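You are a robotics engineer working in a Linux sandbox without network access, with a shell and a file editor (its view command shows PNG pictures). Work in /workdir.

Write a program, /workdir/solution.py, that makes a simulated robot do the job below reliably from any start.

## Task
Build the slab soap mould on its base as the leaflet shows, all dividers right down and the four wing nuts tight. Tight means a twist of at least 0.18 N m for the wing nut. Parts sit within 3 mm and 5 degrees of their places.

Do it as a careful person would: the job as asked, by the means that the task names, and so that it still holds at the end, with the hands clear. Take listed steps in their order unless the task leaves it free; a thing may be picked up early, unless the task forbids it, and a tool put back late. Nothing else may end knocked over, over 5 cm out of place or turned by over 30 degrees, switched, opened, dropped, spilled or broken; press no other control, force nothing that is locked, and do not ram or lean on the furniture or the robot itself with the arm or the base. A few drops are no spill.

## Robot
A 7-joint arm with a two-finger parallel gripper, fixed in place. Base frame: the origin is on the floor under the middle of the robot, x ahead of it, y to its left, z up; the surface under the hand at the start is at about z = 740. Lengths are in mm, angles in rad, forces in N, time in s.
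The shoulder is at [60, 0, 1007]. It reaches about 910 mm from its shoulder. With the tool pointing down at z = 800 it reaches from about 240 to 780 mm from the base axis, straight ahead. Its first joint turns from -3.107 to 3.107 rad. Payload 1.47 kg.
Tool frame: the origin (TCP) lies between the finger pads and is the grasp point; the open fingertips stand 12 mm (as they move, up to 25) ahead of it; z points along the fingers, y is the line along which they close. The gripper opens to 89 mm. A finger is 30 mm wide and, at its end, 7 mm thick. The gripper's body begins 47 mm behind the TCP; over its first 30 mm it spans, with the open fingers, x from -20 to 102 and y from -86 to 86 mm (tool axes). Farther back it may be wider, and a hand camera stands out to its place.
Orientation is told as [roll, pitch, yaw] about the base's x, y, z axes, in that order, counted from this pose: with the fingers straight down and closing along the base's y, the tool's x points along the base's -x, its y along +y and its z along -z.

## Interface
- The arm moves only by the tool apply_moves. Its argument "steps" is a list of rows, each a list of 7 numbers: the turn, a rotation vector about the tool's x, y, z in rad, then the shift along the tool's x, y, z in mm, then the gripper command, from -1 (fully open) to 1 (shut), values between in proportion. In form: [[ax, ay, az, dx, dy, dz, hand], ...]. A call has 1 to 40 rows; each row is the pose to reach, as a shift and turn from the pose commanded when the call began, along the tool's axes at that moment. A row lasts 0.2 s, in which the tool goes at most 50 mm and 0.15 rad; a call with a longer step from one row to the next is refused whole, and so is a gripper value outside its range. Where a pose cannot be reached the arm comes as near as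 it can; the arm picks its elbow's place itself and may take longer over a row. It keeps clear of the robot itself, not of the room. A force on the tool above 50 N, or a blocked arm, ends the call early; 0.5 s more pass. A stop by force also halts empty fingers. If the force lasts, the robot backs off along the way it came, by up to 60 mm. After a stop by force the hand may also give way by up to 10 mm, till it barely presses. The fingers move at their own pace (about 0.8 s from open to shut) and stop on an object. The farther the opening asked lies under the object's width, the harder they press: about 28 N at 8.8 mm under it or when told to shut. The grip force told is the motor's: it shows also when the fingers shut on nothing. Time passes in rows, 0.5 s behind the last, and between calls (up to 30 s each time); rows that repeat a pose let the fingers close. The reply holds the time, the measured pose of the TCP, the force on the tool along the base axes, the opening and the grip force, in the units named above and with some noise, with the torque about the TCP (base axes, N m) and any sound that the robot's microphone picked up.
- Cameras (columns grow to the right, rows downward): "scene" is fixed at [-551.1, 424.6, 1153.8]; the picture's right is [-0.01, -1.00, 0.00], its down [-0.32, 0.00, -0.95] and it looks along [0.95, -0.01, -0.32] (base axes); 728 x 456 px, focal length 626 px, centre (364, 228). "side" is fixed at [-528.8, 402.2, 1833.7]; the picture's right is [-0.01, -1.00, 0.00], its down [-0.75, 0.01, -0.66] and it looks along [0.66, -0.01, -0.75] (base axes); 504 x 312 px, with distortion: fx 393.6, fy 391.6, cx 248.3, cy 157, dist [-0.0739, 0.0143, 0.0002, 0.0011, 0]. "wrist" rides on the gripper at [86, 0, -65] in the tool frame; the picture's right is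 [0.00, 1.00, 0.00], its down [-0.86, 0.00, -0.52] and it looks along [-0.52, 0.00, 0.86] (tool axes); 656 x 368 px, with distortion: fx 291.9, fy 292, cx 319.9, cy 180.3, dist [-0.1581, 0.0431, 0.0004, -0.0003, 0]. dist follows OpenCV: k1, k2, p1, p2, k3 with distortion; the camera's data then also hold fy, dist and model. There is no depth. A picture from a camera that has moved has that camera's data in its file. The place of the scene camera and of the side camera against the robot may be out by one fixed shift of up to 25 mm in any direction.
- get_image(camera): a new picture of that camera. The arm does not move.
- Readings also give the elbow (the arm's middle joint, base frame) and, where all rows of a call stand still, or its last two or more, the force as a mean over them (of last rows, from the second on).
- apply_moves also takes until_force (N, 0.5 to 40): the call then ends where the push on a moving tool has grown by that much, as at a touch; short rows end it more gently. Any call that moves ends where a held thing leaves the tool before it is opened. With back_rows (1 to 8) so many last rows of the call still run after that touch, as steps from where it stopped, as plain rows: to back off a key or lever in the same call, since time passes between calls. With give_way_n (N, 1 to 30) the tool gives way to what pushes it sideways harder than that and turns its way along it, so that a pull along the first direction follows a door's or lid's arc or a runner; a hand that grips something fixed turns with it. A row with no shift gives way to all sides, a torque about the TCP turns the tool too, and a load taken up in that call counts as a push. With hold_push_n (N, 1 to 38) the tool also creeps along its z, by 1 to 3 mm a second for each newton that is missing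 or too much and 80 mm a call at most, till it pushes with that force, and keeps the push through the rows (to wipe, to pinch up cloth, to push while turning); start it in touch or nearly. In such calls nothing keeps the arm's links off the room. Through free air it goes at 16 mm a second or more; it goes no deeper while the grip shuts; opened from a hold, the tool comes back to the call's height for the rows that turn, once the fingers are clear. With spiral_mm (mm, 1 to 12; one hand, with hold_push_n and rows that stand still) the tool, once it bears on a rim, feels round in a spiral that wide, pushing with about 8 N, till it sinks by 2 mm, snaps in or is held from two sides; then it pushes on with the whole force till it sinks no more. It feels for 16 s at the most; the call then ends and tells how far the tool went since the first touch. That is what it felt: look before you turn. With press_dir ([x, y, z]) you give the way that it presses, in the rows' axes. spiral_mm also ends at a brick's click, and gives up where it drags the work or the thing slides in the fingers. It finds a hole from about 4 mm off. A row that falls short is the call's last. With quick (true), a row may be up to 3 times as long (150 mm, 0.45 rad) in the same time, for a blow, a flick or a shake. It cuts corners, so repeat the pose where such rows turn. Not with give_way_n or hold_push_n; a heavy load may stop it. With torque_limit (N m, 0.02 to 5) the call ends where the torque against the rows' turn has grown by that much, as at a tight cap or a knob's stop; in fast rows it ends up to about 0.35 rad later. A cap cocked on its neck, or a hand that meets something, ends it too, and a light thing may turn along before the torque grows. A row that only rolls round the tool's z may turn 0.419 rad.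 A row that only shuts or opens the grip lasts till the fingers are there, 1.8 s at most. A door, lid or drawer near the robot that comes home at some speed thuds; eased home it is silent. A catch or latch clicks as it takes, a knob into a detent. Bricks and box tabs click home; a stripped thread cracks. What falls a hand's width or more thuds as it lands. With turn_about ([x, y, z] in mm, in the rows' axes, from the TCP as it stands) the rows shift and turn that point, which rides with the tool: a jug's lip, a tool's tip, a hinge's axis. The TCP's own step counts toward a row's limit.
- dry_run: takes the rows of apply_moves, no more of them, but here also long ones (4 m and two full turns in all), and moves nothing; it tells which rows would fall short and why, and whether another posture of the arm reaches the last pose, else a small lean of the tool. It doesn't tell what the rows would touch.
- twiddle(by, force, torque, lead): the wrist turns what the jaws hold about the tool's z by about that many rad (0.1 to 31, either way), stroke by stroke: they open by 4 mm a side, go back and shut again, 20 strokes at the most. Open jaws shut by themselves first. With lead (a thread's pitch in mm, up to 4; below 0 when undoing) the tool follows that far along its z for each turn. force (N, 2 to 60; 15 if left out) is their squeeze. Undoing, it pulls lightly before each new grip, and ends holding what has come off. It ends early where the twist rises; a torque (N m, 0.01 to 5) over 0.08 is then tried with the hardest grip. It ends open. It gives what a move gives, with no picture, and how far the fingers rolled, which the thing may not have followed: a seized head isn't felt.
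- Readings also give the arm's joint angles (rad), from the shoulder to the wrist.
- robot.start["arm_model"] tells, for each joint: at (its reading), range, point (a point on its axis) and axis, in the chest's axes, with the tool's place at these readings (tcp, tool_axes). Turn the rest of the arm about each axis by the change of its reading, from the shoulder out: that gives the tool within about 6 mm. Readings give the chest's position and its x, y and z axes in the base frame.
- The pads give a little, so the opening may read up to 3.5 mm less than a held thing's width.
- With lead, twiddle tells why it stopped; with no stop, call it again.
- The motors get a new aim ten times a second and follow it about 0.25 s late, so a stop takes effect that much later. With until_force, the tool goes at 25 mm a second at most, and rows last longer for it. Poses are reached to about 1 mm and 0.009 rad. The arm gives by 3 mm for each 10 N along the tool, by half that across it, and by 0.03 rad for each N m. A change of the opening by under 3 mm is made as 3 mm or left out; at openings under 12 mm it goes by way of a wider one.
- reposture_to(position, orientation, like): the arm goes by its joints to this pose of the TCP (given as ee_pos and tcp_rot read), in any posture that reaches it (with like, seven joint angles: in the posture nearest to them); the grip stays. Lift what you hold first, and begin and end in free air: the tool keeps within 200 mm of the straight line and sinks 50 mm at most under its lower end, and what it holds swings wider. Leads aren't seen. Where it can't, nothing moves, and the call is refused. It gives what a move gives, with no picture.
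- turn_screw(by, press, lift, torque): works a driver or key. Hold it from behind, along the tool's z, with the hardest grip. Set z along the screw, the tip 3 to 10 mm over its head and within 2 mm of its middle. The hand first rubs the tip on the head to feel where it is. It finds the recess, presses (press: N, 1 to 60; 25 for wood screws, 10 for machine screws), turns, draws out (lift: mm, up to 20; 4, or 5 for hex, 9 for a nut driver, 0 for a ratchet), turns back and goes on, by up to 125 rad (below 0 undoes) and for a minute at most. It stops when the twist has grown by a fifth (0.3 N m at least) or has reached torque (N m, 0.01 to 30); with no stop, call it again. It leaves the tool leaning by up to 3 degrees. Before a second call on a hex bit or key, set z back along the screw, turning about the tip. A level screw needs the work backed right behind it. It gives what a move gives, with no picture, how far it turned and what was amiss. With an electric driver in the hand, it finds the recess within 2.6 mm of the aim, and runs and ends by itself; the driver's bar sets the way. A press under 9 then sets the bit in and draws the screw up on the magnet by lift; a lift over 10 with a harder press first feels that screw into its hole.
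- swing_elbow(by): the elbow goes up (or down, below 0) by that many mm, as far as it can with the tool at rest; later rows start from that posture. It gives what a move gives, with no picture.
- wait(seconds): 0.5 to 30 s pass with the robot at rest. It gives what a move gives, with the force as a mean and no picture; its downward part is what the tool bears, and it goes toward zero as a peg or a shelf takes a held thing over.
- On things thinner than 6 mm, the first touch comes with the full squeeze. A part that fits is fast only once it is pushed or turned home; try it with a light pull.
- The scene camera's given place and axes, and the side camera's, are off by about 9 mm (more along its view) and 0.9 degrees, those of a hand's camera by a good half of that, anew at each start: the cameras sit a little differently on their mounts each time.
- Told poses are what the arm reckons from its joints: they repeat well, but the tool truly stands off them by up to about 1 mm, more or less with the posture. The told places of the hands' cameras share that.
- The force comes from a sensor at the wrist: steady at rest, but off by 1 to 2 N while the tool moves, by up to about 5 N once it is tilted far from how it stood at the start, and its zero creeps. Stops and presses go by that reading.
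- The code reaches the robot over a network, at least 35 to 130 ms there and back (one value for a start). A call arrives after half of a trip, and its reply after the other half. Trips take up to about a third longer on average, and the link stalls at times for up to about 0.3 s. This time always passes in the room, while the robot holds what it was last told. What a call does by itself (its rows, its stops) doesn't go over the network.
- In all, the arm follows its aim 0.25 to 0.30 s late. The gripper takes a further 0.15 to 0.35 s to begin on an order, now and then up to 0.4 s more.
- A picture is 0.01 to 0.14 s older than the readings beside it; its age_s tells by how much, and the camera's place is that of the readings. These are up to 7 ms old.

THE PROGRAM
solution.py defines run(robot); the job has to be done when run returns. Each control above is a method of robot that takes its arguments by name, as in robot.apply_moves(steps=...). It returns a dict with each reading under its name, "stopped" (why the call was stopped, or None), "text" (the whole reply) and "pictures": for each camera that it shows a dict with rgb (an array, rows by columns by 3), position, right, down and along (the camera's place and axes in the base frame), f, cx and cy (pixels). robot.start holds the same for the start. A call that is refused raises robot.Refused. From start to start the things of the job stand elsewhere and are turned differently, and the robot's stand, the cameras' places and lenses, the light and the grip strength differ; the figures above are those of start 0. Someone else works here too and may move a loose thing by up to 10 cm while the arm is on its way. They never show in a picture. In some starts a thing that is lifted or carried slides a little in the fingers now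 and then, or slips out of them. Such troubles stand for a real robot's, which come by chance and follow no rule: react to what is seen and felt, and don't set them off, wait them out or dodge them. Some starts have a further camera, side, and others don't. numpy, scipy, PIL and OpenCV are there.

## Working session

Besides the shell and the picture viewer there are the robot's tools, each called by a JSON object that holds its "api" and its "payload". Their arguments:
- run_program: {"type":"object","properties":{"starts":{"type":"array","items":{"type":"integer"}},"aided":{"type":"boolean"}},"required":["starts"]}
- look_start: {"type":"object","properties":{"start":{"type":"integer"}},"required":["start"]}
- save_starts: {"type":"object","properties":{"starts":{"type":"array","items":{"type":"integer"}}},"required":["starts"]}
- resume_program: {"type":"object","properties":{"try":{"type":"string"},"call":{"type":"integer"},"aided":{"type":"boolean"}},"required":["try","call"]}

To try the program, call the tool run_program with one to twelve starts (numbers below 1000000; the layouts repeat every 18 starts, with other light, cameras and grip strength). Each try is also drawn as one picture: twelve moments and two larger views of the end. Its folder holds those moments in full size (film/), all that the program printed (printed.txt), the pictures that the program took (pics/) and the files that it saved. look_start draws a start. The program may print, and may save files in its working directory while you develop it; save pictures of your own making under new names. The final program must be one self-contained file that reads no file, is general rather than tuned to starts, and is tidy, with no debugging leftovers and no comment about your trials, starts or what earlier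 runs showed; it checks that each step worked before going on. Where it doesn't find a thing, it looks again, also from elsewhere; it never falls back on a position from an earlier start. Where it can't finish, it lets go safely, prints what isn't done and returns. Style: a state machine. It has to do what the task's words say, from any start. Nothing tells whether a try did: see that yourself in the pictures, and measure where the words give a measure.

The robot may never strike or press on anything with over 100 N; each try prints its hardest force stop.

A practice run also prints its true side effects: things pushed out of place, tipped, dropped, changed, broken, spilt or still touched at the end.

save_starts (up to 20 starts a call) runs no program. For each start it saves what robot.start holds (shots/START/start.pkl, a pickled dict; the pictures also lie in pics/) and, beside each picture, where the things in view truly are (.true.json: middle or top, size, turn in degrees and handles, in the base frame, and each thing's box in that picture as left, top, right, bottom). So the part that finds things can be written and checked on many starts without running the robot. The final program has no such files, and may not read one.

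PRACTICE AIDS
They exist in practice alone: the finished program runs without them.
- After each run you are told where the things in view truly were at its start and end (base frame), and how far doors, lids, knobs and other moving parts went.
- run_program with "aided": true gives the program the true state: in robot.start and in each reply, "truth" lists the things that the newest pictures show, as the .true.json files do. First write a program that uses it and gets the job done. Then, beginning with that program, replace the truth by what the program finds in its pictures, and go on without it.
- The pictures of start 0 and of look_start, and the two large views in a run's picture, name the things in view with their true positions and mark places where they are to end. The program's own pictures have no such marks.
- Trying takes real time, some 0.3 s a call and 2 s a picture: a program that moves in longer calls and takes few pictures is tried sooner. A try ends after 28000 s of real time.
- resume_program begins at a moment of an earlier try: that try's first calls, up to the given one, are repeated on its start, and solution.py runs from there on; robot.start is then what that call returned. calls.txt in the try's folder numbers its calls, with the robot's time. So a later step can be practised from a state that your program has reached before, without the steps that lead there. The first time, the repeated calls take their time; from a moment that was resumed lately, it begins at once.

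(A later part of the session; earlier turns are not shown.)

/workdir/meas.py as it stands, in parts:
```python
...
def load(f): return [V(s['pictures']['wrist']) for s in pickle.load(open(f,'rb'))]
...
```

{"api": "run_program", "payload": {"starts": [90,91,92,93,94,95,96,97,98,99,100,101], "aided": false}}

```text
start 90: the program ran to its end; ended at 2547 s after 1542 calls; force stops 0; side effects: none; picture: runs/056_start90/film.png
truly, at the start (base frame, mm): mould base middle [361.0, 449.0, 791.0], turned -33.0 degrees; side board middle [170.0, 551.0, 765.0], turned -136.0 degrees; end board middle [138.0, 655.0, 765.0], turned -137.0 degrees; clamp bar middle [183.0, 356.0, 747.0], turned -139.0 degrees; side board middle [129.0, 591.0, 765.0], turned -137.0 degrees; end board middle [110.0, 711.0, 765.0], turned -123.0 degrees; clamp bar middle [366.0, 175.0, 747.0], turned 46.0 degrees; long divider middle [609.0, 194.0, 779.0], turned 42.0 degrees; long divider middle [631.0, 170.0, 779.0], turned 42.0 degrees; cross divider middle [523.0, 289.0, 779.0], turned 42.0 degrees; cross divider middle [545.0, 265.0, 779.0], turned 42.0 degrees; cross divider middle [566.0, 241.0, 779.0], turned 42.0 degrees; cross divider middle [588.0, 217.0, 779.0], turned 42.0 degrees; wing nut middle [378.0, 73.0, 748.0], turned 5.0 degrees; wing nut middle [472.0, 20.0, 748.0], turned -73.0 degrees; wing nut middle [500.0, 82.0, 750.0], turned 37.0 degrees
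truly, at the end (base frame, mm): mould base middle [361.0, 449.0, 791.0], turned -33.0 degrees; side board middle [411.0, 524.0, 787.0], turned 147.0 degrees; end board middle [266.0, 511.0, 787.0], turned -123.0 degrees; clamp bar middle [249.0, 522.0, 819.0], turned -33.0 degrees; side board middle [311.0, 373.0, 787.0], turned -33.0 degrees; end board middle [457.0, 386.0, 787.0], turned 57.0 degrees; clamp bar middle [472.0, 375.0, 819.0], turned 147.0 degrees; long divider middle [376.0, 472.0, 795.0], turned -33.0 degrees; long divider middle [346.0, 426.0, 795.0], turned -33.0 degrees; cross divider middle [417.0, 413.0, 795.0], turned 57.0 degrees; cross divider middle [343.0, 460.0, 795.0], turned 57.0 degrees; cross divider middle [380.0, 437.0, 795.0], turned 57.0 degrees; cross divider middle [306.0, 485.0, 795.0], turned 57.0 degrees; wing nut middle [423.0, 300.0, 837.0], turned -82.0 degrees; wing nut middle [199.0, 447.0, 837.0], turned -48.0 degrees; wing nut middle [581.0, 88.0, 750.0], turned 39.0 degrees
Setback in sight_nut: the wing nut is not where it was
Setback in approach: the wing nut is not where it was
Setback in approach: the wing nut is not where it was
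Setback in grasp: the fingers met something by the wing nut
Setback in choose: no wing nut is to be seen
Setback in choose: no wing nut is to be seen
Setback in choose: no wing nut is to be seen
Setback in choose: no wing nut is to be seen
Setback in choose: no wing nut is to be seen
Setback in choose: no wing nut is to be seen
Setback in choose: no wing nut is to be seen
Setback in choose: no wing nut is to be seen
Setback in choose: no wing nut is to be seen
Not done: 2 x wing nut

start 91: the program ran to its end; ended at 1673 s after 949 calls; force stops 0; side effects: none; picture: runs/056_start91/film.png
truly, at the start (base frame, mm): mould base middle [383.0, 386.0, 791.0], turned -45.0 degrees; side board middle [220.0, 528.0, 765.0], turned -137.0 degrees; end board middle [107.0, 577.0, 765.0], turned -130.0 degrees; clamp bar middle [222.0, 239.0, 747.0], turned 45.0 degrees; side board middle [139.0, 543.0, 765.0], turned -136.0 degrees; end board middle [92.0, 666.0, 765.0], turned -135.0 degrees; clamp bar middle [413.0, 150.0, 747.0], turned 44.0 degrees; long divider middle [614.0, 157.0, 779.0], turned 45.0 degrees; long divider middle [636.0, 134.0, 779.0], turned 45.0 degrees; cross divider middle [523.0, 247.0, 779.0], turned 45.0 degrees; cross divider middle [546.0, 225.0, 779.0], turned 45.0 degrees; cross divider middle [569.0, 202.0, 779.0], turned 45.0 degrees; cross divider middle [591.0, 180.0, 779.0], turned 45.0 degrees; wing nut middle [445.0, 30.0, 748.0], turned -23.0 degrees; wing nut middle [473.0, -14.0, 750.0], turned 30.0 degrees; wing nut middle [532.0, 18.0, 750.0], turned 37.0 degrees
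truly, at the end (base frame, mm): mould base middle [382.0, 386.0, 791.0], turned -45.0 degrees; side board middle [319.0, 323.0, 787.0], turned -45.0 degrees; end board middle [464.0, 306.0, 787.0], turned 45.0 degrees; clamp bar middle [477.0, 292.0, 819.0], turned 135.0 degrees; side board middle [446.0, 450.0, 787.0], turned 135.0 degrees; end board middle [302.0, 468.0, 787.0], turned -135.0 degrees; clamp bar middle [288.0, 481.0, 819.0], turned 135.0 degrees; long divider middle [364.0, 368.0, 795.0], turned 135.0 degrees; long divider middle [402.0, 406.0, 795.0], turned 135.0 degrees; cross divider middle [337.0, 433.0, 795.0], turned -135.0 degrees; cross divider middle [367.0, 403.0, 795.0], turned -135.0 degrees; cross divider middle [399.0, 372.0, 795.0], turned 45.0 degrees; cross divider middle [430.0, 340.0, 795.0], turned 45.0 degrees; wing nut middle [541.0, 355.0, 837.0], turned -83.0 degrees; wing nut middle [224.0, 417.0, 837.0], turned -52.0 degrees; wing nut middle [414.0, 228.0, 837.0], turned -85.0 degrees
Setback in carry: the arm was stopped on its way (the held thing left the tool; the commanded pose is now the measured one)
The mould is built.

start 92: the program ran to its end; ended at 2256 s after 1297 calls; force stops 0; side effects: none; picture: runs/056_start92/film.png
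truly, at the start (base frame, mm): mould base middle [389.0, 355.0, 791.0], turned -44.0 degrees; side board middle [324.0, 566.0, 765.0], turned -137.0 degrees; end board middle [161.0, 576.0, 765.0], turned -137.0 degrees; clamp bar middle [193.0, 303.0, 747.0], turned 55.0 degrees; side board middle [222.0, 541.0, 765.0], turned -133.0 degrees; end board middle [103.0, 594.0, 765.0], turned -135.0 degrees; clamp bar middle [385.0, 134.0, 747.0], turned 41.0 degrees; long divider middle [650.0, 129.0, 779.0], turned 38.0 degrees; long divider middle [669.0, 104.0, 779.0], turned 38.0 degrees; cross divider middle [571.0, 230.0, 779.0], turned 38.0 degrees; cross divider middle [590.0, 205.0, 779.0], turned 38.0 degrees; cross divider middle [610.0, 180.0, 779.0], turned 38.0 degrees; cross divider middle [630.0, 155.0, 779.0], turned 38.0 degrees; wing nut middle [462.0, 7.0, 750.0], turned 41.0 degrees; wing nut middle [511.0, -39.0, 748.0], turned -129.0 degrees; wing nut middle [515.0, 68.0, 750.0], turned 40.0 degrees
truly, at the end (base frame, mm): mould base middle [388.0, 354.0, 791.0], turned -44.0 degrees; side board middle [450.0, 420.0, 787.0], turned 136.0 degrees; end board middle [306.0, 433.0, 787.0], turned -134.0 degrees; clamp bar middle [291.0, 447.0, 819.0], turned 136.0 degrees; side board middle [326.0, 289.0, 787.0], turned -44.0 degrees; end board middle [471.0, 276.0, 787.0], turned 46.0 degrees; clamp bar middle [485.0, 262.0, 819.0], turned -44.0 degrees; long divider middle [407.0, 374.0, 795.0], turned -44.0 degrees; long divider middle [370.0, 335.0, 795.0], turned -44.0 degrees; cross divider middle [341.0, 400.0, 795.0], turned 46.0 degrees; cross divider middle [373.0, 370.0, 795.0], turned -133.0 degrees; cross divider middle [436.0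, 309.0, 795.0], turned 47.0 degrees; cross divider middle [404.0, 340.0, 795.0], turned -134.0 degrees; wing nut middle [229.0, 382.0, 837.0], turned -53.0 degrees; wing nut middle [353.0, 512.0, 837.0], turned 120.0 degrees; wing nut middle [423.0, 197.0, 837.0], turned -92.0 degrees
Setback in carry: the arm was stopped on its way (the held thing left the tool; the commanded pose is now the measured one)
Setback in enter: the clamp bar does not enter its seat
Setback in carry: the arm was stopped on its way (the held thing left the tool; the commanded pose is now the measured one)
The mould is built.

start 93: the program ran to its end; ended at 1488 s after 824 calls; force stops 0; side effects: none; picture: runs/056_start93/film.png
truly, at the start (base frame, mm): mould base middle [394.0, 413.0, 791.0], turned -36.0 degrees; side board middle [229.0, 560.0, 765.0], turned -135.0 degrees; end board middle [179.0, 635.0, 765.0], turned -131.0 degrees; clamp bar middle [158.0, 317.0, 747.0], turned 51.0 degrees; side board middle [146.0, 544.0, 765.0], turned -134.0 degrees; end board middle [47.0, 620.0, 765.0], turned -129.0 degrees; clamp bar middle [363.0, 119.0, 747.0], turned 46.0 degrees; long divider middle [666.0, 199.0, 779.0], turned 34.0 degrees; long divider middle [684.0, 173.0, 779.0], turned 34.0 degrees; cross divider middle [594.0, 305.0, 779.0], turned 34.0 degrees; cross divider middle [612.0, 279.0, 779.0], turned 34.0 degrees; cross divider middle [630.0, 252.0, 779.0], turned 34.0 degrees; cross divider middle [648.0, 226.0, 779.0], turned 34.0 degrees; wing nut middle [514.0, 103.0, 750.0], turned 44.0 degrees; wing nut middle [530.0, -19.0, 748.0], turned 45.0 degrees; wing nut middle [461.0, 146.0, 750.0], turned 52.0 degrees
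truly, at the end (base frame, mm): mould base middle [394.0, 413.0, 791.0], turned -36.0 degrees; side board middle [342.0, 339.0, 787.0], turned -36.0 degrees; end board middle [488.0, 346.0, 787.0], turned 54.0 degrees; clamp bar middle [503.0, 334.0, 819.0], turned 144.0 degrees; side board middle [448.0, 485.0, 787.0], turned 144.0 degrees; end board middle [302.0, 480.0, 787.0], turned -126.0 degrees; clamp bar middle [286.0, 491.0, 819.0], turned 144.0 degrees; long divider middle [379.0, 391.0, 795.0], turned -36.0 degrees; long divider middle [411.0, 435.0, 795.0], turned -36.0 degrees; cross divider middle [449.0, 374.0, 795.0], turned 54.0 degrees; cross divider middle [342.0, 452.0, 795.0], turned 54.0 degrees; cross divider middle [377.0, 426.0, 795.0], turned 54.0 degrees; cross divider middle [413.0, 400.0, 795.0], turned 54.0 degrees; wing nut middle [450.0, 261.0, 837.0], turned -87.0 degrees; wing nut middle [339.0, 564.0, 837.0], turned -56.0 degrees; wing nut middle [233.0, 419.0, 837.0], turned -51.0 degrees
The mould is built.

start 94: the program ran to its end; ended at 1555 s after 838 calls; force stops 0; side effects: none; picture: runs/056_start94/film.png
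truly, at the start (base frame, mm): mould base middle [413.0, 459.0, 791.0], turned -45.0 degrees; side board middle [281.0, 594.0, 765.0], turned -135.0 degrees; end board middle [142.0, 628.0, 765.0], turned -136.0 degrees; clamp bar middle [284.0, 366.0, 747.0], turned 42.0 degrees; side board middle [231.0, 629.0, 765.0], turned -131.0 degrees; end board middle [175.0, 731.0, 765.0], turned -127.0 degrees; clamp bar middle [449.0, 202.0, 747.0], turned 45.0 degrees; long divider middle [723.0, 296.0, 779.0], turned 53.0 degrees; long divider middle [749.0, 276.0, 779.0], turned 53.0 degrees; cross divider middle [621.0, 373.0, 779.0], turned 53.0 degrees; cross divider middle [647.0, 354.0, 779.0], turned 53.0 degrees; cross divider middle [672.0, 334.0, 779.0], turned 53.0 degrees; cross divider middle [698.0, 315.0, 779.0], turned 53.0 degrees; wing nut middle [603.0, 171.0, 750.0], turned 60.0 degrees; wing nut middle [598.0, 38.0, 750.0], turned 48.0 degrees; wing nut middle [613.0, 100.0, 750.0], turned 47.0 degrees
truly, at the end (base frame, mm): mould base middle [398.0, 444.0, 791.0], turned -46.0 degrees; side board middle [334.0, 382.0, 787.0], turned -46.0 degrees; end board middle [478.0, 362.0, 787.0], turned 44.0 degrees; clamp bar middle [304.0, 541.0, 819.0], turned 134.0 degrees; side board middle [463.0, 508.0, 787.0], turned 134.0 degrees; end board middle [318.0, 526.0, 787.0], turned -135.0 degrees; clamp bar middle [491.0, 348.0, 819.0], turned 134.0 degrees; long divider middle [417.0, 463.0, 795.0], turned 134.0 degrees; long divider middle [379.0, 426.0, 795.0], turned 134.0 degrees; cross divider middle [352.0, 492.0, 795.0], turned -136.0 degrees; cross divider middle [414.0, 429.0, 795.0], turned -136.0 degrees; cross divider middle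 [383.0, 461.0, 795.0], turned -135.0 degrees; cross divider middle [444.0, 398.0, 795.0], turned -135.0 degrees; wing nut middle [427.0, 286.0, 837.0], turned -84.0 degrees; wing nut middle [368.0, 603.0, 837.0], turned -58.0 degrees; wing nut middle [240.0, 477.0, 837.0], turned -52.0 degrees
Setback in grasp: the fingers missed the wing nut
The mould is built.

start 95: the program ran to its end; ended at 1543 s after 861 calls; force stops 0; side effects: none; picture: runs/056_start95/film.png
truly, at the start (base frame, mm): mould base middle [483.0, 57.0, 791.0], turned -83.0 degrees; side board middle [498.0, 278.0, 765.0], turned -179.0 degrees; end board middle [410.0, 388.0, 765.0], turned -179.0 degrees; clamp bar middle [290.0, 137.0, 747.0], turned -2.0 degrees; side board middle [440.0, 327.0, 765.0], turned -177.0 degrees; end board middle [385.0, 446.0, 765.0], turned 171.0 degrees; clamp bar middle [306.0, -113.0, 747.0], turned 172.0 degrees; long divider middle [536.0, -288.0, 779.0], turned 4.0 degrees; long divider middle [538.0, -320.0, 779.0], turned 4.0 degrees; cross divider middle [528.0, -161.0, 779.0], turned 4.0 degrees; cross divider middle [530.0, -192.0, 779.0], turned 4.0 degrees; cross divider middle [532.0, -224.0, 779.0], turned 4.0 degrees; cross divider middle [534.0, -256.0, 779.0], turned 4.0 degrees; wing nut middle [403.0, -218.0, 750.0], turned 2.0 degrees; wing nut middle [324.0, -370.0, 748.0], turned 9.0 degrees; wing nut middle [360.0, -273.0, 750.0], turned 22.0 degrees
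truly, at the end (base frame, mm): mould base middle [483.0, 57.0, 791.0], turned -83.0 degrees; side board middle [394.0, 46.0, 787.0], turned -83.0 degrees; end board middle [470.0, 171.0, 787.0], turned -173.0 degrees; clamp bar middle [500.0, -76.0, 819.0], turned 97.0 degrees; side board middle [573.0, 67.0, 787.0], turned 97.0 degrees; end board middle [498.0, -57.0, 787.0], turned 7.0 degrees; clamp bar middle [468.0, 191.0, 819.0], turned -83.0 degrees; long divider middle [511.0, 60.0, 795.0], turned 97.0 degrees; long divider middle [458.0, 54.0, 795.0], turned 97.0 degrees; cross divider middle [476.0, 122.0, 795.0], turned 6.0 degrees; cross divider middle [486.0, 35.0, 795.0], turned 7.0 degrees; cross divider middle [482.0, 79.0, 795.0], turned 7.0 degrees; cross divider middle [492.0, -9.0, 795.0], turned 7.0 degrees; wing nut middle [410.0, -87.0, 837.0], turned -134.0 degrees; wing nut middle [557.0, 201.0, 837.0], turned 80.0 degrees; wing nut middle [378.0, 180.0, 837.0], turned -91.0 degrees
Setback in align: the end board has slid too far in the fingers
The mould is built.

start 96: the program ran to its end; ended at 1531 s after 833 calls; force stops 0; side effects: none; picture: runs/056_start96/film.png
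truly, at the start (base frame, mm): mould base middle [456.0, 496.0, 791.0], turned -42.0 degrees; side board middle [270.0, 604.0, 765.0], turned -136.0 degrees; end board middle [188.0, 678.0, 765.0], turned -134.0 degrees; clamp bar middle [269.0, 404.0, 747.0], turned 51.0 degrees; side board middle [225.0, 624.0, 765.0], turned -133.0 degrees; end board middle [89.0, 644.0, 765.0], turned -142.0 degrees; clamp bar middle [454.0, 223.0, 747.0], turned 38.0 degrees; long divider middle [725.0, 226.0, 779.0], turned 56.0 degrees; long divider middle [752.0, 208.0, 779.0], turned 56.0 degrees; cross divider middle [619.0, 298.0, 779.0], turned 56.0 degrees; cross divider middle [646.0, 280.0, 779.0], turned 56.0 degrees; cross divider middle [672.0, 262.0, 779.0], turned 56.0 degrees; cross divider middle [699.0, 244.0, 779.0], turned 56.0 degrees; wing nut middle [522.0, 84.0, 748.0], turned -144.0 degrees; wing nut middle [624.0, 63.0, 750.0], turned 35.0 degrees; wing nut middle [589.0, 170.0, 750.0], turned 54.0 degrees
truly, at the end (base frame, mm): mould base middle [412.0, 446.0, 791.0], turned -42.0 degrees; side board middle [351.0, 380.0, 787.0], turned -42.0 degrees; end board middle [327.0, 523.0, 787.0], turned -132.0 degrees; clamp bar middle [313.0, 536.0, 819.0], turned 138.0 degrees; side board middle [473.0, 513.0, 787.0], turned 138.0 degrees; end board middle [496.0, 369.0, 787.0], turned 48.0 degrees; clamp bar middle [511.0, 356.0, 819.0], turned 138.0 degrees; long divider middle [430.0, 466.0, 795.0], turned 138.0 degrees; long divider middle [394.0, 426.0, 795.0], turned 138.0 degrees; cross divider middle [364.0, 491.0, 795.0], turned -133.0 degrees; cross divider middle [429.0, 432.0, 795.0], turned -133.0 degrees; cross divider middle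 [396.0, 461.0, 795.0], turned -133.0 degrees; cross divider middle [461.0, 402.0, 795.0], turned -132.0 degrees; wing nut middle [252.0, 470.0, 837.0], turned 125.0 degrees; wing nut middle [374.0, 603.0, 837.0], turned 120.0 degrees; wing nut middle [450.0, 289.0, 837.0], turned -82.0 degrees
The mould is built.

start 97: the program ran to its end; ended at 1546 s after 840 calls; force stops 0; side effects: none; picture: runs/056_start97/film.png
truly, at the start (base frame, mm): mould base middle [361.0, 523.0, 791.0], turned -35.0 degrees; side board middle [177.0, 636.0, 765.0], turned -135.0 degrees; end board middle [60.0, 684.0, 765.0], turned -138.0 degrees; clamp bar middle [188.0, 436.0, 747.0], turned 37.0 degrees; side board middle [83.0, 634.0, 765.0], turned -133.0 degrees; end board middle [27.0, 722.0, 765.0], turned -127.0 degrees; clamp bar middle [353.0, 264.0, 747.0], turned 37.0 degrees; long divider middle [625.0, 263.0, 779.0], turned 47.0 degrees; long divider middle [648.0, 241.0, 779.0], turned 47.0 degrees; cross divider middle [531.0, 351.0, 779.0], turned 47.0 degrees; cross divider middle [555.0, 329.0, 779.0], turned 47.0 degrees; cross divider middle [578.0, 307.0, 779.0], turned 47.0 degrees; cross divider middle [601.0, 285.0, 779.0], turned 47.0 degrees; wing nut middle [426.0, 128.0, 750.0], turned 0.0 degrees; wing nut middle [471.0, 69.0, 748.0], turned -38.0 degrees; wing nut middle [498.0, 188.0, 750.0], turned 66.0 degrees
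truly, at the end (base frame, mm): mould base middle [336.0, 486.0, 791.0], turned -35.0 degrees; side board middle [284.0, 412.0, 787.0], turned -35.0 degrees; end board middle [242.0, 552.0, 787.0], turned -125.0 degrees; clamp bar middle [445.0, 409.0, 819.0], turned 145.0 degrees; side board middle [387.0, 560.0, 787.0], turned 145.0 degrees; end board middle [429.0, 421.0, 787.0], turned 55.0 degrees; clamp bar middle [226.0, 562.0, 819.0], turned 145.0 degrees; long divider middle [351.0, 509.0, 795.0], turned 145.0 degrees; long divider middle [321.0, 464.0, 795.0], turned 145.0 degrees; cross divider middle [282.0, 524.0, 795.0], turned -125.0 degrees; cross divider middle [390.0, 449.0, 795.0], turned -125.0 degrees; cross divider middle [319.0, 499.0, 795.0], turned -125.0 degrees; cross divider middle [354.0, 475.0, 795.0], turned -125.0 degrees; wing nut middle [174.0, 488.0, 837.0], turned -43.0 degrees; wing nut middle [277.0, 636.0, 837.0], turned -51.0 degrees; wing nut middle [394.0, 335.0, 837.0], turned -73.0 degrees
The mould is built.

start 98: the program ran to its end; ended at 1650 s after 919 calls; force stops 0; side effects: none; picture: runs/056_start98/film.png
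truly, at the start (base frame, mm): mould base middle [363.0, 505.0, 791.0], turned -47.0 degrees; side board middle [186.0, 616.0, 765.0], turned 42.0 degrees; end board middle [135.0, 745.0, 765.0], turned -136.0 degrees; clamp bar middle [213.0, 429.0, 747.0], turned 42.0 degrees; side board middle [173.0, 689.0, 765.0], turned -130.0 degrees; end board middle [149.0, 821.0, 765.0], turned -126.0 degrees; clamp bar middle [374.0, 242.0, 747.0], turned 45.0 degrees; long divider middle [614.0, 298.0, 779.0], turned 45.0 degrees; long divider middle [636.0, 276.0, 779.0], turned 45.0 degrees; cross divider middle [523.0, 389.0, 779.0], turned 45.0 degrees; cross divider middle [546.0, 366.0, 779.0], turned 45.0 degrees; cross divider middle [569.0, 344.0, 779.0], turned 45.0 degrees; cross divider middle [591.0, 321.0, 779.0], turned 45.0 degrees; wing nut middle [448.0, 279.0, 748.0], turned 84.0 degrees; wing nut middle [587.0, 181.0, 750.0], turned 42.0 degrees; wing nut middle [517.0, 175.0, 750.0], turned 26.0 degrees
truly, at the end (base frame, mm): mould base middle [325.0, 470.0, 791.0], turned -48.0 degrees; side board middle [258.0, 409.0, 787.0], turned -48.0 degrees; end board middle [403.0, 386.0, 787.0], turned 43.0 degrees; clamp bar middle [235.0, 570.0, 819.0], turned 133.0 degrees; side board middle [391.0, 531.0, 787.0], turned 132.0 degrees; end board middle [248.0, 555.0, 787.0], turned -137.0 degrees; clamp bar middle [415.0, 372.0, 819.0], turned 132.0 degrees; long divider middle [306.0, 453.0, 795.0], turned 133.0 degrees; long divider middle [345.0, 489.0, 795.0], turned 133.0 degrees; cross divider middle [281.0, 520.0, 795.0], turned -138.0 degrees; cross divider middle [341.0, 455.0, 795.0], turned -138.0 degrees; cross divider middle [311.0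, 487.0, 795.0], turned -137.0 degrees; cross divider middle [370.0, 422.0, 795.0], turned -137.0 degrees; wing nut middle [482.0, 432.0, 837.0], turned -75.0 degrees; wing nut middle [168.0, 508.0, 837.0], turned -47.0 degrees; wing nut middle [349.0, 311.0, 837.0], turned -74.0 degrees
Setback in grasp: the wing nut has left the fingers
The mould is built.

start 99: the program ran to its end; ended at 1672 s after 925 calls; force stops 0; side effects: none; picture: runs/056_start99/film.png
truly, at the start (base frame, mm): mould base middle [395.0, 406.0, 791.0], turned -42.0 degrees; side board middle [242.0, 528.0, 765.0], turned -137.0 degrees; end board middle [155.0, 604.0, 765.0], turned -140.0 degrees; clamp bar middle [221.0, 313.0, 747.0], turned -135.0 degrees; side board middle [225.0, 598.0, 765.0], turned -133.0 degrees; end board middle [125.0, 685.0, 765.0], turned -135.0 degrees; clamp bar middle [360.0, 104.0, 747.0], turned 45.0 degrees; long divider middle [659.0, 175.0, 779.0], turned 23.0 degrees; long divider middle [671.0, 145.0, 779.0], turned 23.0 degrees; cross divider middle [608.0, 292.0, 779.0], turned 23.0 degrees; cross divider middle [620.0, 263.0, 779.0], turned 23.0 degrees; cross divider middle [633.0, 234.0, 779.0], turned 23.0 degrees; cross divider middle [646.0, 204.0, 779.0], turned 23.0 degrees; wing nut middle [469.0, 1.0, 750.0], turned 18.0 degrees; wing nut middle [511.0, -47.0, 750.0], turned 6.0 degrees; wing nut middle [424.0, 147.0, 748.0], turned -94.0 degrees
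truly, at the end (base frame, mm): mould base middle [394.0, 405.0, 791.0], turned -42.0 degrees; side board middle [333.0, 338.0, 787.0], turned -42.0 degrees; end board middle [479.0, 329.0, 787.0], turned 48.0 degrees; clamp bar middle [294.0, 494.0, 819.0], turned -42.0 degrees; side board middle [454.0, 472.0, 787.0], turned 138.0 degrees; end board middle [309.0, 482.0, 787.0], turned -132.0 degrees; clamp bar middle [493.0, 316.0, 819.0], turned 138.0 degrees; long divider middle [376.0, 385.0, 795.0], turned -42.0 degrees; long divider middle [412.0, 426.0, 795.0], turned -42.0 degrees; cross divider middle [443.0, 362.0, 795.0], turned 48.0 degrees; cross divider middle [378.0, 420.0, 795.0], turned 48.0 degrees; cross divider middle [410.0, 391.0, 795.0], turned 48.0 degrees; cross divider middle [345.0, 449.0, 795.0], turned 48.0 degrees; wing nut middle [234.0, 427.0, 837.0], turned -54.0 degrees; wing nut middle [354.0, 561.0, 837.0], turned -59.0 degrees; wing nut middle [553.0, 382.0, 837.0], turned 95.0 degrees
Setback in grasp: the clamp bar has left the fingers
The mould is built.

start 100: the program ran to its end; ended at 1597 s after 866 calls; force stops 0; side effects: none; picture: runs/056_start100/film.png
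truly, at the start (base frame, mm): mould base middle [570.0, 157.0, 791.0], turned -86.0 degrees; side board middle [488.0, 378.0, 765.0], turned 178.0 degrees; end board middle [433.0, 489.0, 765.0], turned 179.0 degrees; clamp bar middle [376.0, 206.0, 747.0], turned 11.0 degrees; side board middle [521.0, 443.0, 765.0], turned -180.0 degrees; end board middle [607.0, 541.0, 765.0], turned -180.0 degrees; clamp bar middle [352.0, -35.0, 747.0], turned -3.0 degrees; long divider middle [586.0, -181.0, 779.0], turned 12.0 degrees; long divider middle [593.0, -212.0, 779.0], turned 12.0 degrees; cross divider middle [561.0, -55.0, 779.0], turned 12.0 degrees; cross divider middle [567.0, -87.0, 779.0], turned 12.0 degrees; cross divider middle [573.0, -118.0, 779.0], turned 12.0 degrees; cross divider middle [580.0, -149.0, 779.0], turned 12.0 degrees; wing nut middle [338.0, -189.0, 750.0], turned -35.0 degrees; wing nut middle [333.0, -258.0, 748.0], turned 156.0 degrees; wing nut middle [439.0, -109.0, 750.0], turned -6.0 degrees
truly, at the end (base frame, mm): mould base middle [475.0, 149.0, 791.0], turned -86.0 degrees; side board middle [385.0, 142.0, 787.0], turned -85.0 degrees; end board middle [484.0, 35.0, 787.0], turned 5.0 degrees; clamp bar middle [486.0, 16.0, 819.0], turned 94.0 degrees; side board middle [566.0, 156.0, 787.0], turned 94.0 degrees; end board middle [467.0, 263.0, 787.0], turned -176.0 degrees; clamp bar middle [466.0, 283.0, 819.0], turned 94.0 degrees; long divider middle [503.0, 151.0, 795.0], turned 94.0 degrees; long divider middle [450.0, 147.0, 795.0], turned 94.0 degrees; cross divider middle [472.0, 215.0, 795.0], turned -176.0 degrees; cross divider middle [478.0, 127.0, 795.0], turned -175.0 degrees; cross divider middle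 [475.0, 171.0, 795.0], turned -176.0 degrees; cross divider middle [482.0, 83.0, 795.0], turned -175.0 degrees; wing nut middle [575.0, 22.0, 837.0], turned 61.0 degrees; wing nut middle [555.0, 290.0, 837.0], turned 88.0 degrees; wing nut middle [375.0, 276.0, 837.0], turned 93.0 degrees
Setback in align: the end board has slid too far in the fingers
The mould is built.

start 101: the program ran to its end; ended at 1747 s after 999 calls; force stops 0; side effects: none; picture: runs/056_start101/film.png
truly, at the start (base frame, mm): mould base middle [390.0, 487.0, 791.0], turned -43.0 degrees; side board middle [229.0, 623.0, 765.0], turned -137.0 degrees; end board middle [174.0, 715.0, 765.0], turned -128.0 degrees; clamp bar middle [247.0, 406.0, 747.0], turned 44.0 degrees; side board middle [129.0, 599.0, 765.0], turned -134.0 degrees; end board middle [123.0, 756.0, 765.0], turned -133.0 degrees; clamp bar middle [379.0, 191.0, 747.0], turned 51.0 degrees; long divider middle [645.0, 249.0, 779.0], turned 45.0 degrees; long divider middle [668.0, 226.0, 779.0], turned 45.0 degrees; cross divider middle [555.0, 339.0, 779.0], turned 45.0 degrees; cross divider middle [577.0, 317.0, 779.0], turned 45.0 degrees; cross divider middle [600.0, 294.0, 779.0], turned 45.0 degrees; cross divider middle [623.0, 271.0, 779.0], turned 45.0 degrees; wing nut middle [489.0, 200.0, 750.0], turned 43.0 degrees; wing nut middle [531.0, 73.0, 748.0], turned 19.0 degrees; wing nut middle [469.0, 257.0, 750.0], turned 31.0 degrees
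truly, at the end (base frame, mm): mould base middle [363.0, 457.0, 791.0], turned -44.0 degrees; side board middle [302.0, 392.0, 787.0], turned -44.0 degrees; end board middle [446.0, 378.0, 787.0], turned 46.0 degrees; clamp bar middle [267.0, 550.0, 819.0], turned 136.0 degrees; side board middle [426.0, 523.0, 787.0], turned 136.0 degrees; end board middle [281.0, 536.0, 787.0], turned -134.0 degrees; clamp bar middle [460.0, 365.0, 819.0], turned 136.0 degrees; long divider middle [383.0, 476.0, 795.0], turned -44.0 degrees; long divider middle [345.0, 437.0, 795.0], turned 136.0 degrees; cross divider middle [316.0, 503.0, 795.0], turned 46.0 degrees; cross divider middle [380.0, 442.0, 795.0], turned 46.0 degrees; cross divider middle [412.0, 412.0, 795.0], turned -133.0 degrees; cross divider middle [348.0, 473.0, 795.0], turned 46.0 degrees; wing nut middle [204.0, 484.0, 837.0], turned -51.0 degrees; wing nut middle [329.0, 615.0, 837.0], turned -54.0 degrees; wing nut middle [398.0, 299.0, 837.0], turned -80.0 degrees
The mould is built.
```

View /workdir/runs/056_start90/film.png

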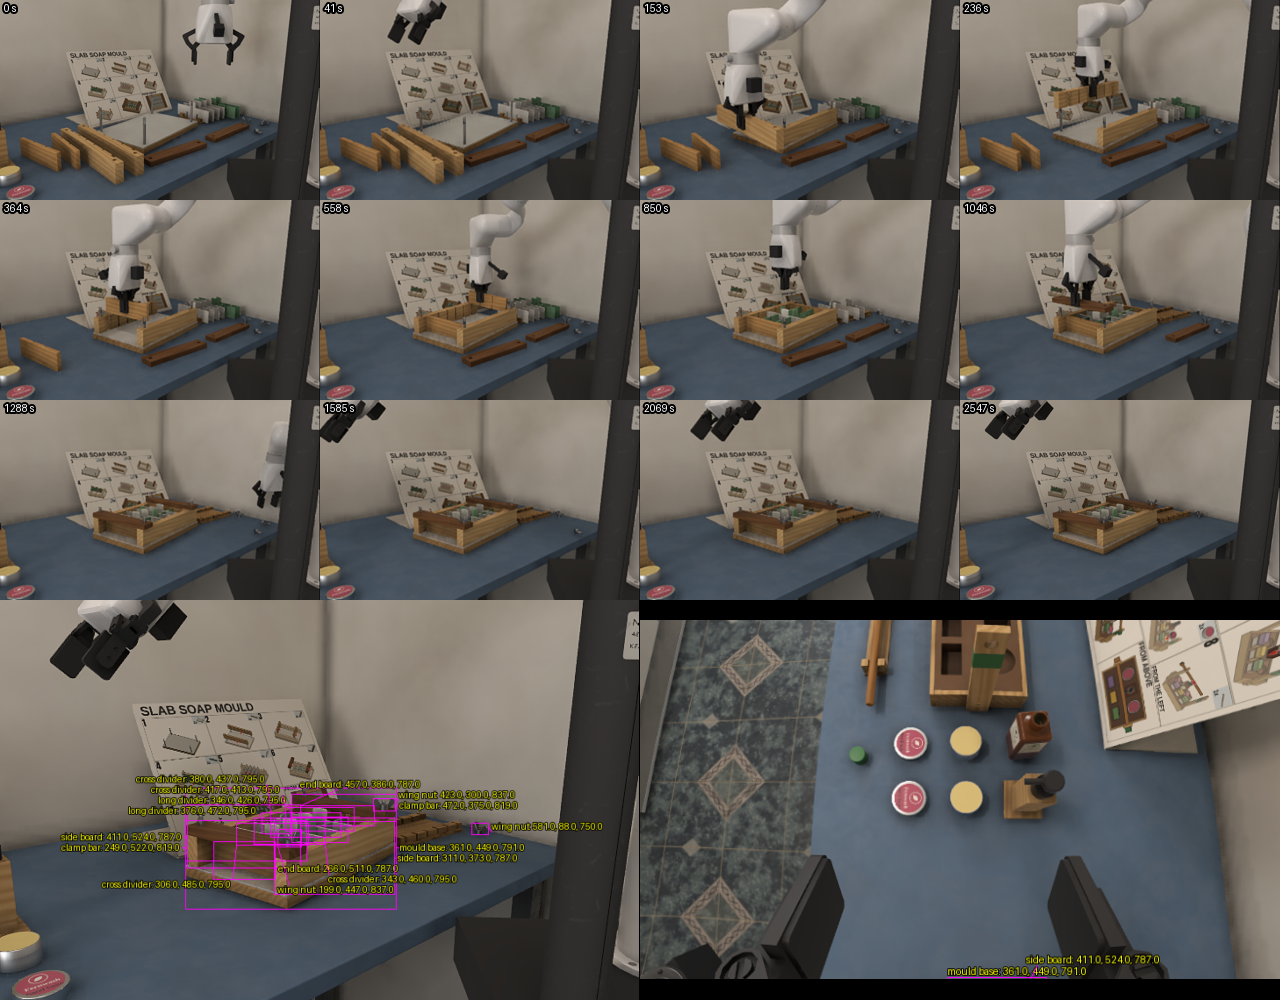

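```bash
cd /workdir; ls runs/056_start90 | head; ls runs/056_start90/pics | wc -l; ls runs/056_start90/pics | sed -n '1,4p'; wc -l runs/056_start90/calls.txt; sed -n '700,712p' runs/056_start90/calls.txt | cut -c1-200; cat dv.py; cat x_r.py; cat devtools.py | head -120
```

```text
calls.txt
film
film.png
pics
printed.txt
solution.py
460
000_scene.json
000_scene.png
000_side.json
000_side.png
1542 runs/056_start90/calls.txt
700 1039.7 s apply_moves
701 1040.5 s apply_moves
702 1041.9 s apply_moves
703 1042.7 s apply_moves
704 1044.0 s apply_moves
705 1044.8 s apply_moves
706 1046.3 s apply_moves
707 1047.5 s apply_moves
708 1048.3 s apply_moves
709 1050.8 s apply_moves
710 1051.6 s apply_moves
711 1052.8 s apply_moves
712 1054.5 s apply_moves
import sys,json,glob,os,re
exec(open('/workdir/lib.py').read()); exec(open('/workdir/devtools.py').read())
class R: n=0
def pic_of(run,call):
    """first wrist picture taken after the call"""
    calls=[int(l.split()[0]) for l in open(f'/workdir/runs/{run}/calls.txt') if 'get_image' in l]
    pics=sorted(f for f in glob.glob(f'/workdir/runs/{run}/pics/*.png') if not os.path.basename(f).startswith('000')); pics.sort(key=lambda f:int(os.path.basename(f).split('_')[0]))
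    assert len(calls)==len(pics),(len(calls),len(pics))
    return next(p for c,p in zip(calls,pics) if c>call and 'wrist' in p)
def view_file(f,lens,opening=WIDEST):
    j=json.load(open(f[:-4]+'.json')); j['rgb']=cv2.imread(f)[...,::-1].copy(); v=View(j,lens); return View(j,lens,v.told@inverse(CAMERA_IN_TOOL),opening)
def at(run,call,state='*'):
    job,_=load_job(R(),sorted(glob.glob(f'/workdir/runs/{run}/job{call:04d}_{state}.pkl'))[0])
    v=view_file(pic_of(run,call),job.arm.lens,max(job.arm.width,0))
    t=job.arm.tool; rel_=inverse(t)@v.told
    if job.held: job.held.frame=job.arm.tool@inverse(job.transfer.hold)
    v.tool=t; v.hand=finger_boxes(max(job.arm.width,0)).at(t).grown(2.5)
    return job,v
def overlay(v,parts,k=2,box=None,gain=1):
    im=cv2.resize(np.ascontiguousarray(v.rgb[...,::-1]),None,fx=k,fy=k,interpolation=cv2.INTER_CUBIC); im=np.uint8(np.clip(im*float(gain),0,255))
    for p in parts:
        P=place(p.frame,p.kind.points); ok=~Boxes.joined([solids(parts,p),v.hand]).hide(v.eye,P)
        for x,y in v.project(P)[ok]: cv2.circle(im,(int(((x+.5)*k-.5)*16),int(((y+.5)*k-.5)*16)),14,(0,0,255),-1,cv2.LINE_AA,4)
    if box: im=im[box[1]*k:box[3]*k,box[0]*k:box[2]*k]
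    return im
def show(ims,cols=2):
    ims=list(ims)
    while len(ims)%cols: ims.append(ims[0]*0)
    cv2.imwrite('/workdir/v/m.jpg',np.vstack([np.hstack(ims[i:i+cols]) for i in range(0,len(ims),cols)]),[cv2.IMWRITE_JPEG_QUALITY,92])
def survey_views(run,a,b,lens):
    calls=[int(l.split()[0]) for l in open(f'/workdir/runs/{run}/calls.txt') if 'get_image' in l]
    pics=sorted((f for f in glob.glob(f'/workdir/runs/{run}/pics/*.png') if not os.path.basename(f).startswith('000')),key=lambda f:int(os.path.basename(f).split('_')[0]))
    return [view_file(p,lens) for c,p in zip(calls,pics) if a<c<=b and 'wrist' in p]
def wire_overlay(v,parts,k=2,others=NOTHING):
    im=cv2.resize(np.ascontiguousarray(v.rgb[...,::-1]),None,fx=k,fy=k,interpolation=cv2.INTER_CUBIC)
    for p,c in zip(parts,[(0,0,255),(255,0,255),(0,255,255),(255,255,0),(0,140,255)]*9):
        w=WIRES[p.kind]; P=place(p.frame,w.points); ok=w.facing(p.frame,v.eye)&~Boxes.joined([others,solids(parts,p),v.hand]).hide(v.eye,P)
        for x,y in v.project(P)[ok]: cv2.circle(im,(int(((x+.5)*k-.5)*16),int(((y+.5)*k-.5)*16)),18,c,-1,cv2.LINE_AA,4)
    return im
def centre(p): return place(p.frame,[0,0,p.kind.size[2]/2])
def desc(p,T=()):
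    c=centre(p); ts=[t for t in T if t['name']==p.kind.name]; tilt=np.degrees(np.arccos(min(p.frame[2,2],1)))
    out=f'{p.kind.name} {c.round()} yaw {np.degrees(heading(p.frame)):.0f} tilt {tilt:.0f}'
    if ts:
        t=min(ts,key=lambda t:np.linalg.norm(t['centre']-c)); e=np.linalg.norm(t['centre']-c); dt=min(abs(t['tilt']-tilt),abs(180-t['tilt']-tilt))
        out+=f' | err {e:.1f} dt {dt:.0f}'+(' OK' if e<4 and dt<5 else '')
    return out
def resumed(robot):
    import glob
    run=open('/workdir/resume.txt').read().split()
    t=robot.start['time_s']; best=None
    for r in run:
        calls={int(l.split()[0]):float(l.split()[1]) for l in open(f'/workdir/runs/{r}/calls.txt') if l[0].isdigit()}
        for f in glob.glob(f'/workdir/runs/{r}/job*.pkl'):
            d=abs(calls.get(int(os.path.basename(f)[3:7]),1e9)-t)
            if best is None or d<best[0]: best=(d,f)
    print('resume',best)
    return load_job(robot,best[1])
# ================= dev only
import pickle, time, os, json, sys
np.set_printoptions(precision=2, suppress=True, linewidth=190)
KINDS={'mould base':BASE,'side board':SIDE,'end board':END,'long divider':LONG,'cross divider':CROSS,'clamp bar':BAR,'wing nut':NUT}
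def parts_of(T):
    return [Part(KINDS[t['name']],pose(*t['centre'][:2],t['foot_top_z'][0],np.radians(t['yaw']+90*(t['name']=='clamp bar')))) for t in T if t['name'] in KINDS]
class Spy:
    def __init__(s,robot,verbose=True):
        s.r=robot; s.start=robot.start; s.Refused=robot.Refused; s.n=0; s.verbose=verbose; s.last=robot.start; s.t0=time.time()
    def __getattr__(s,name):
        f=getattr(s.r,name)
        def call(**k):
            s.n+=1; t=time.time()
            try: r=f(**k)
            except s.Refused as e:
                print(f'#{s.n} {name} REFUSED {e}',np.round(k.get('position',0)),np.round(k.get('like',0),2),'from',s.last['joint angles']); raise
            if 'truth' in r: s.truth=r['truth']
            if name not in('get_image','dry_run'): s.last=r
            if s.verbose and name not in('get_image','wait','dry_run'):
                o={a:b for a,b in k.items() if a not in('steps','position','orientation','like')}
                x=[l for l in r['text'].split('\n') if not any(l.startswith(a) for a in ('time_s','ee_pos','tcp_rot','ft_force','torque','grip_','joint angles','elbow','chest','mean force'))]
                print(f"#{s.n} {name[:6]} n={len(k.get('steps',[]))} {o or ''} t={r['time_s']:.0f} ({time.time()-t:.1f}) p={r['ee_pos']} r={r['tcp_rot']} F={r['ft_force']} M={r['torque']} w={r['grip_width']} {r['grip_force']} q={np.round(r['joint angles'],2)}",' '.join(x)[:300])
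            return r
        return call
def fmt(f): return f'({f[0,3]:.2f},{f[1,3]:.2f},{f[2,3]:.2f} | {1000*spin_of(f).round(4)})'

def rel(a,b):
    d=inverse(a)@b; return f'[{d[0,3]:.2f} {d[1,3]:.2f} {d[2,3]:.2f} | '+' '.join(f'{1000*v:.0f}' for v in spin_of(d))+']'
_fit=fit; LOUD=[False]
def fit(parts,views,others,spread,*a):
    f=parts[0].frame; r=_fit(parts,views,others,spread,*a)
    if LOUD[0] and (LOUD[0]==2 or not (spread is PLAY_SPREAD)): print(f'   fit {parts[0].kind.name}x{len(parts)} {r:.2f} {rel(f,parts[0].frame)}')
    return r
_ov=Patch.overlap
def ov(s,n):
    r=_ov(s,n)
    if LOUD[0]: print(f'   nut {"ULT"[[r is rest_of(n) for r in RESTS].index(True)]} {place(n.frame,[0,0,10])[:2]} {np.degrees(heading(n.frame)):.0f} {r:.2f}')
    return r
Patch.overlap=ov
class Pk(pickle.Pickler):
    def persistent_id(s,o):
        if isinstance(o,Kind): return o.name
        if isinstance(o,Spy): return 'robot'
class Up(pickle.Unpickler):
    def persistent_load(s,i): return s.robot if i=='robot' else {k.name:k for k in KINDS.values()}[i]
    def find_class(s,m,n): return globals()[n] if n in globals() and not m.startswith('numpy') else super().find_class(m,n)
def save_job(job,state):
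    d={'job':job,'state':state.__name__,'n':job.robot.n}
    import sys,types
    m=sys.modules.setdefault(Job.__module__,types.ModuleType(Job.__module__))
    for k,v in globals().items():
        if isinstance(v,type) and v.__module__==Job.__module__: setattr(m,k,v)
    Pk(open(f'job{job.robot.n:04d}_{state.__name__}.pkl','wb')).dump(d)
def load_job(robot,f):
    u=Up(open(f,'rb')); u.robot=robot; d=u.load(); robot.n=d['n']; return d['job'],getattr(d['job'],d['state'])
def nuts(robot): 
    T=robot.r.get_image(camera='scene').get('truth',[]) ; robot.n+=1
    return [(t['centre'],t['yaw'],t['tilt']) for t in T if t['name']=='wing nut']
def keep(v,name): pickle.dump(v.__dict__|{'lens':None,'hand':None},open(name+'.pkl','wb')); cv2.imwrite(name+'.png',v.rgb[...,::-1])

def pdesc(p,robot):
    c=p.middle; ts=[t for t in getattr(robot,'truth',[]) if t['name']==p.kind.name]; tilt=np.degrees(np.arccos(min(p.frame[2,2],1)))
    out=f'{p.kind.name} {c.round()} yaw {np.degrees(heading(p.frame)):.0f} tilt {tilt:.0f}'
    if ts:
        t=min(ts,key=lambda t:np.linalg.norm(t['centre']-c)); out+=f" | err {((t['centre']-c)@p.frame[:3,:3]).round(1)} tilt {t['tilt']}"
    return out
def tdesc(T,sc):
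    t=T.part.frame@T.grip.tool; g=T.grip; tips=g.tool@pose(z=tip_reach(g.width)); e=T.goal@g.tool; a=lambda f:np.degrees(np.arccos(min(-f[2,2],1)))
    return f"|| w={g.width:.0f} tips={tips[:3,3].round()} dir={g.tool[:3,2].round(2)} tilt {a(t):.0f}->{a(e):.0f} {'SEAT' if T.seat is not None else 'aside '+str(place(inverse(sc.bench),T.goal[:3,3]).round())}"
def drive(job,state,until=None,save=('choose','align','recover','carry')):
    robot=job.robot
    while state:
        T=job.transfer
        print('==',robot.n,state.__name__,T.part.kind.name if T else '',f"t={robot.last['time_s']:.0f} real={time.time()-robot.t0:.0f}",flush=True)
        if state.__name__=='recover': print('TRUTH',[(t['name'],t['centre'],t['yaw'],t['tilt']) for t in robot.r.get_image(camera='scene').get('truth',[])]); robot.n+=1
        if state.__name__ in save: save_job(job,state)
        if until and until(job,state): break
        LOUD[0]=state.__name__ not in('orient','survey'); robot.verbose=robot.loud=='all' or state.__name__ in robot.loud
        name=state.__name__; held=job.held
        if name=='align': f0=job.arm.tool@inverse(T.hold)
        state=job.step(state)
        if name=='choose' and job.transfer and state and (job.transfer.part.is_astray or job.transfer.seat is None): print('   PLAN',pdesc(job.transfer.part,robot),tdesc(job.transfer,job.scene))
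        if name=='sight_fallen': print('   SEEN',pdesc(T.part,robot))
        if name=='survey': print('   FOUND',[pdesc(p,robot) for p in job.scene.loose if p.is_astray],{k.name[:4]:sum(p.kind is k for p in job.scene.loose)-len(job.scene.free_seats(k)) for k in SEATS})
        if name=='align' and held and held.is_astray: print('   REFIT',pdesc(held,robot))
        if name=='align' and held:
            c=place(f0,[0,0,held.kind.size[2]/2]); ts=[t for t in getattr(robot,'truth',[]) if t['name']==held.kind.name]
            if ts:
                t=min(ts,key=lambda t:np.linalg.norm(t['centre']-c)); tilt=np.degrees(np.arccos(min(f0[2,2],1)))
                d=(t['centre']-c)@f0[:3,:3]
                print('   HELD',held.kind.name,'true-model',d.round(1),'tilt',t['tilt'],round(tilt,1),'SLID' if np.linalg.norm(d)>2.6 or abs(t['tilt']-tilt)>1.4 else '')
    return state
Spy.loud=()

import contextlib,traceback
@contextlib.contextmanager
def logged():
    with open('log.txt','w',buffering=1) as f, contextlib.redirect_stdout(f):
        try: yield
        except Exception: traceback.print_exc(file=f)

def forced_drop(job,rng,dist=None,mm=None):
    """carries along the planned route and opens the fingers on the way"""
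    arm,T=job.arm,job.transfer; got=[]
    real=arm.travel; arm.travel=got.append
    job.go_to(T.over_goal,0); del arm.travel
    Q=[arm.joints]
    for a,b in zip([arm.joints]+got[0],got[0]):
        n=int(abs(b-a)@[25,25,25,20,10,10,8])+1; Q+=list(np.linspace(a,b,n+1)[1:])
    P=list(links(np.array(Q))[:,7])[1:]
    k=min(int(rng.uniform(0,1)**1.3*min(len(P),30)) if dist is None else int(dist*len(P)),len(P)-1,36)
    if mm is not None:
        c=np.cumsum(np.linalg.norm(np.diff([arm.tool[:3,3]]+[f[:3,3] for f in P],axis=0),axis=1)); k=min(int(np.searchsorted(c,mm)),len(P)-1,36)
    P=P[:k+3]; w=arm.width
    rows=[[*map(float,spin_of(inverse(arm.aim)@f)),*map(float,(inverse(arm.aim)@f)[:3,3]),1.0 if i<k else 1-2*(w+5)/WIDEST] for i,f in enumerate(P+P[-1:])]
    arm.read(job.robot.apply_moves(steps=rows)); arm.aim=arm.tool; arm.opening=w+5
    print('DROP',job.held.kind.name,'row',k,'of',len(Q),'at',(arm.tool@inverse(T.hold))[:3,3].round(),'from',T.origin[:3,3].round())
    arm.rest(1.5)
def truth_now(robot):
    robot.n+=1; return robot.r.get_image(camera='scene').get('truth',[])
```

```bash
cd /workdir && python3 - <<'E'
import glob,os,json
import numpy as np
run='056_start90'
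L=[l.split() for l in open(f'runs/{run}/calls.txt')]
calls=[(int(l[0]),float(l[1])) for l in L if 'get_image' in l]
pics=sorted((f for f in glob.glob(f'runs/{run}/pics/*.png') if not os.path.basename(f).startswith('000')),key=lambda f:int(os.path.basename(f).split('_')[0]))
for (c,t),p in zip(calls,pics):
    if 1050<t<1800:
        j=json.load(open(p[:-4]+'.json')); P=np.array(j['position']); a=np.array(j['along']); h=P+a*(745-P[2])/a[2]
        print(c,round(t),os.path.basename(p)[:3],h[:2].round(),round(np.linalg.norm(h-P)),end=' | ')
E
```

```text
738 1092 791 [276. 561.] 260 | 743 1098 796 [370. 169.] 179 | 747 1104 801 [341. 197.] 103 | 753 1116 807 [502. 415.] 264 | 790 1166 845 [501. 415.] 264 | 797 1176 852 [499.  78.] 170 | 804 1190 859 [366. 171.] 324 | 807 1194 862 [367. 174.] 324 | 810 1198 865 [365. 173.] 324 | 813 1202 868 [364. 169.] 325 | 816 1205 871 [367. 172.] 324 | 819 1209 874 [396. 232.] 436 | 822 1214 877 [495.  90.] 416 | 825 1217 880 [447. 223.] 416 | 828 1220 883 [319. 323.] 415 | 831 1224 887 [317. 408.] 435 | 834 1227 890 [133. 480.] 435 | 838 1233 894 [275. 366.] 415 | 841 1236 897 [176. 465.] 416 | 844 1238 900 [ 64. 549.] 415 | 847 1240 903 [-34. 647.] 435 | 853 1278 909 [471.  17.] 168 | 857 1289 914 [490.  24.] 184 | 877 1323 934 [471.  94.] 176 | 883 1332 940 [479.  88.] 188 | 893 1344 950 [252. 436.] 275 | 958 1480 101 [376.  73.] 168 | 964 1491 102 [377.  88.] 183 | 971 1505 103 [380.  68.] 324 | 974 1509 103 [379.  69.] 323 | 977 1513 103 [377.  70.] 324 | 980 1516 104 [377.  67.] 324 | 983 1520 104 [381.  67.] 324 | 986 1525 104 [440. 373.] 435 | 989 1529 104 [537. 231.] 415 | 992 1531 105 [488. 365.] 415 | 995 1534 105 [362. 464.] 415 | 999 1538 105 [360. 549.] 435 | 1002 1540 106 [176. 621.] 435 | 1006 1546 106 [318. 506.] 415 |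 1009 1549 106 [218. 605.] 415 | 1012 1551 107 [106. 691.] 415 | 1015 1553 107 [  8. 789.] 435 | 1022 1595 108 [378.  72.] 169 | 1028 1605 108 [379.  88.] 184 | 1035 1618 109 [379.  69.] 323 | 1038 1622 109 [380.  69.] 324 | 1041 1625 110 [379.  70.] 323 | 1044 1629 110 [377.  67.] 324 | 1047 1633 110 [381.  67.] 324 | 1050 1637 111 [354. 317.] 435 | 1053 1641 111 [454. 175.] 416 | 1056 1644 111 [403. 308.] 415 | 1059 1647 112 [276. 407.] 415 | 1063 1652 112 [276. 493.] 435 | 1066 1655 112 [ 93. 563.] 435 | 1070 1662 113 [234. 451.] 415 | 1073 1665 113 [136. 549.] 415 | 1076 1668 113 [ 22. 635.] 415 | 1079 1671 114 [-77. 733.] 436 | 1086 1711 114 [376.  73.] 168 | 1092 1723 115 [378.  87.] 183 | 1111 1752 117 [473.  94.] 176 | 1117 1761 118 [484.  94.] 189 | 1128 1774 119 [462. 258.] 274 | 
```

```bash
cd /workdir && python3 - <<'E'
import glob,os,json,cv2
import numpy as np
run='056_start90'
L=[l.split() for l in open(f'runs/{run}/calls.txt')]
calls=[(int(l[0]),float(l[1])) for l in L if 'get_image' in l]
pics=sorted((f for f in glob.glob(f'runs/{run}/pics/*.png') if not os.path.basename(f).startswith('000')),key=lambda f:int(os.path.basename(f).split('_')[0]))
D={c:p for (c,t),p in zip(calls,pics)}
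want=[797,822,853,857,958,964,1022,1028,1086,1092,1111,1117]
ims=[]
for c in want:
    im=cv2.imread(D[c]); cv2.putText(im,str(c),(5,25),0,0.9,(0,255,255),2); ims.append(im)
cv2.imwrite('v/m.jpg',np.vstack([np.hstack(ims[i:i+3]) for i in range(0,12,3)]),[cv2.IMWRITE_JPEG_QUALITY,90])
for (c,t),p in zip(calls,pics):
    if 1774<t<2100:
        j=json.load(open(p[:-4]+'.json')); P=np.array(j['position']); a=np.array(j['along']); h=P+a*(745-P[2])/a[2]
        print(c,round(t),h[:2].round(),round(np.linalg.norm(h-P)),end=' | ')
E
```

```text
1194 1909 [587.  81.] 168 | 1199 1919 [638.  51.] 194 | 1208 1937 [617.  81.] 324 | 1211 1942 [424. 302.] 436 | 1214 1946 [524. 161.] 415 | 1217 1948 [473. 295.] 415 | 1220 1951 [347. 394.] 415 | 1224 1955 [346. 477.] 435 | 1227 1958 [164. 550.] 435 | 1231 1964 [303. 437.] 416 | 1234 1968 [208. 534.] 415 | 1237 1970 [ 93. 620.] 416 | 1240 1972 [ -5. 718.] 435 | 1246 2001 [618.  83.] 325 | 1249 2005 [397. 232.] 435 | 1252 2009 [494.  90.] 415 | 1255 2012 [446. 224.] 416 | 1258 2015 [319. 322.] 416 | 1261 2020 [319. 408.] 436 | 1264 2023 [135. 480.] 436 | 1268 2030 [275. 366.] 415 | 1271 2033 [176. 465.] 416 | 1274 2035 [ 64. 549.] 415 | 1277 2037 [-35. 650.] 435 | 1283 2076 [617.  83.] 324 | 1286 2081 [439. 373.] 435 | 1289 2085 [538. 233.] 416 | 1292 2088 [487. 366.] 416 | 1295 2090 [362. 463.] 415 | 1299 2096 [360. 549.] 435 | 1302 2098 [177. 620.] 435 | 
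```

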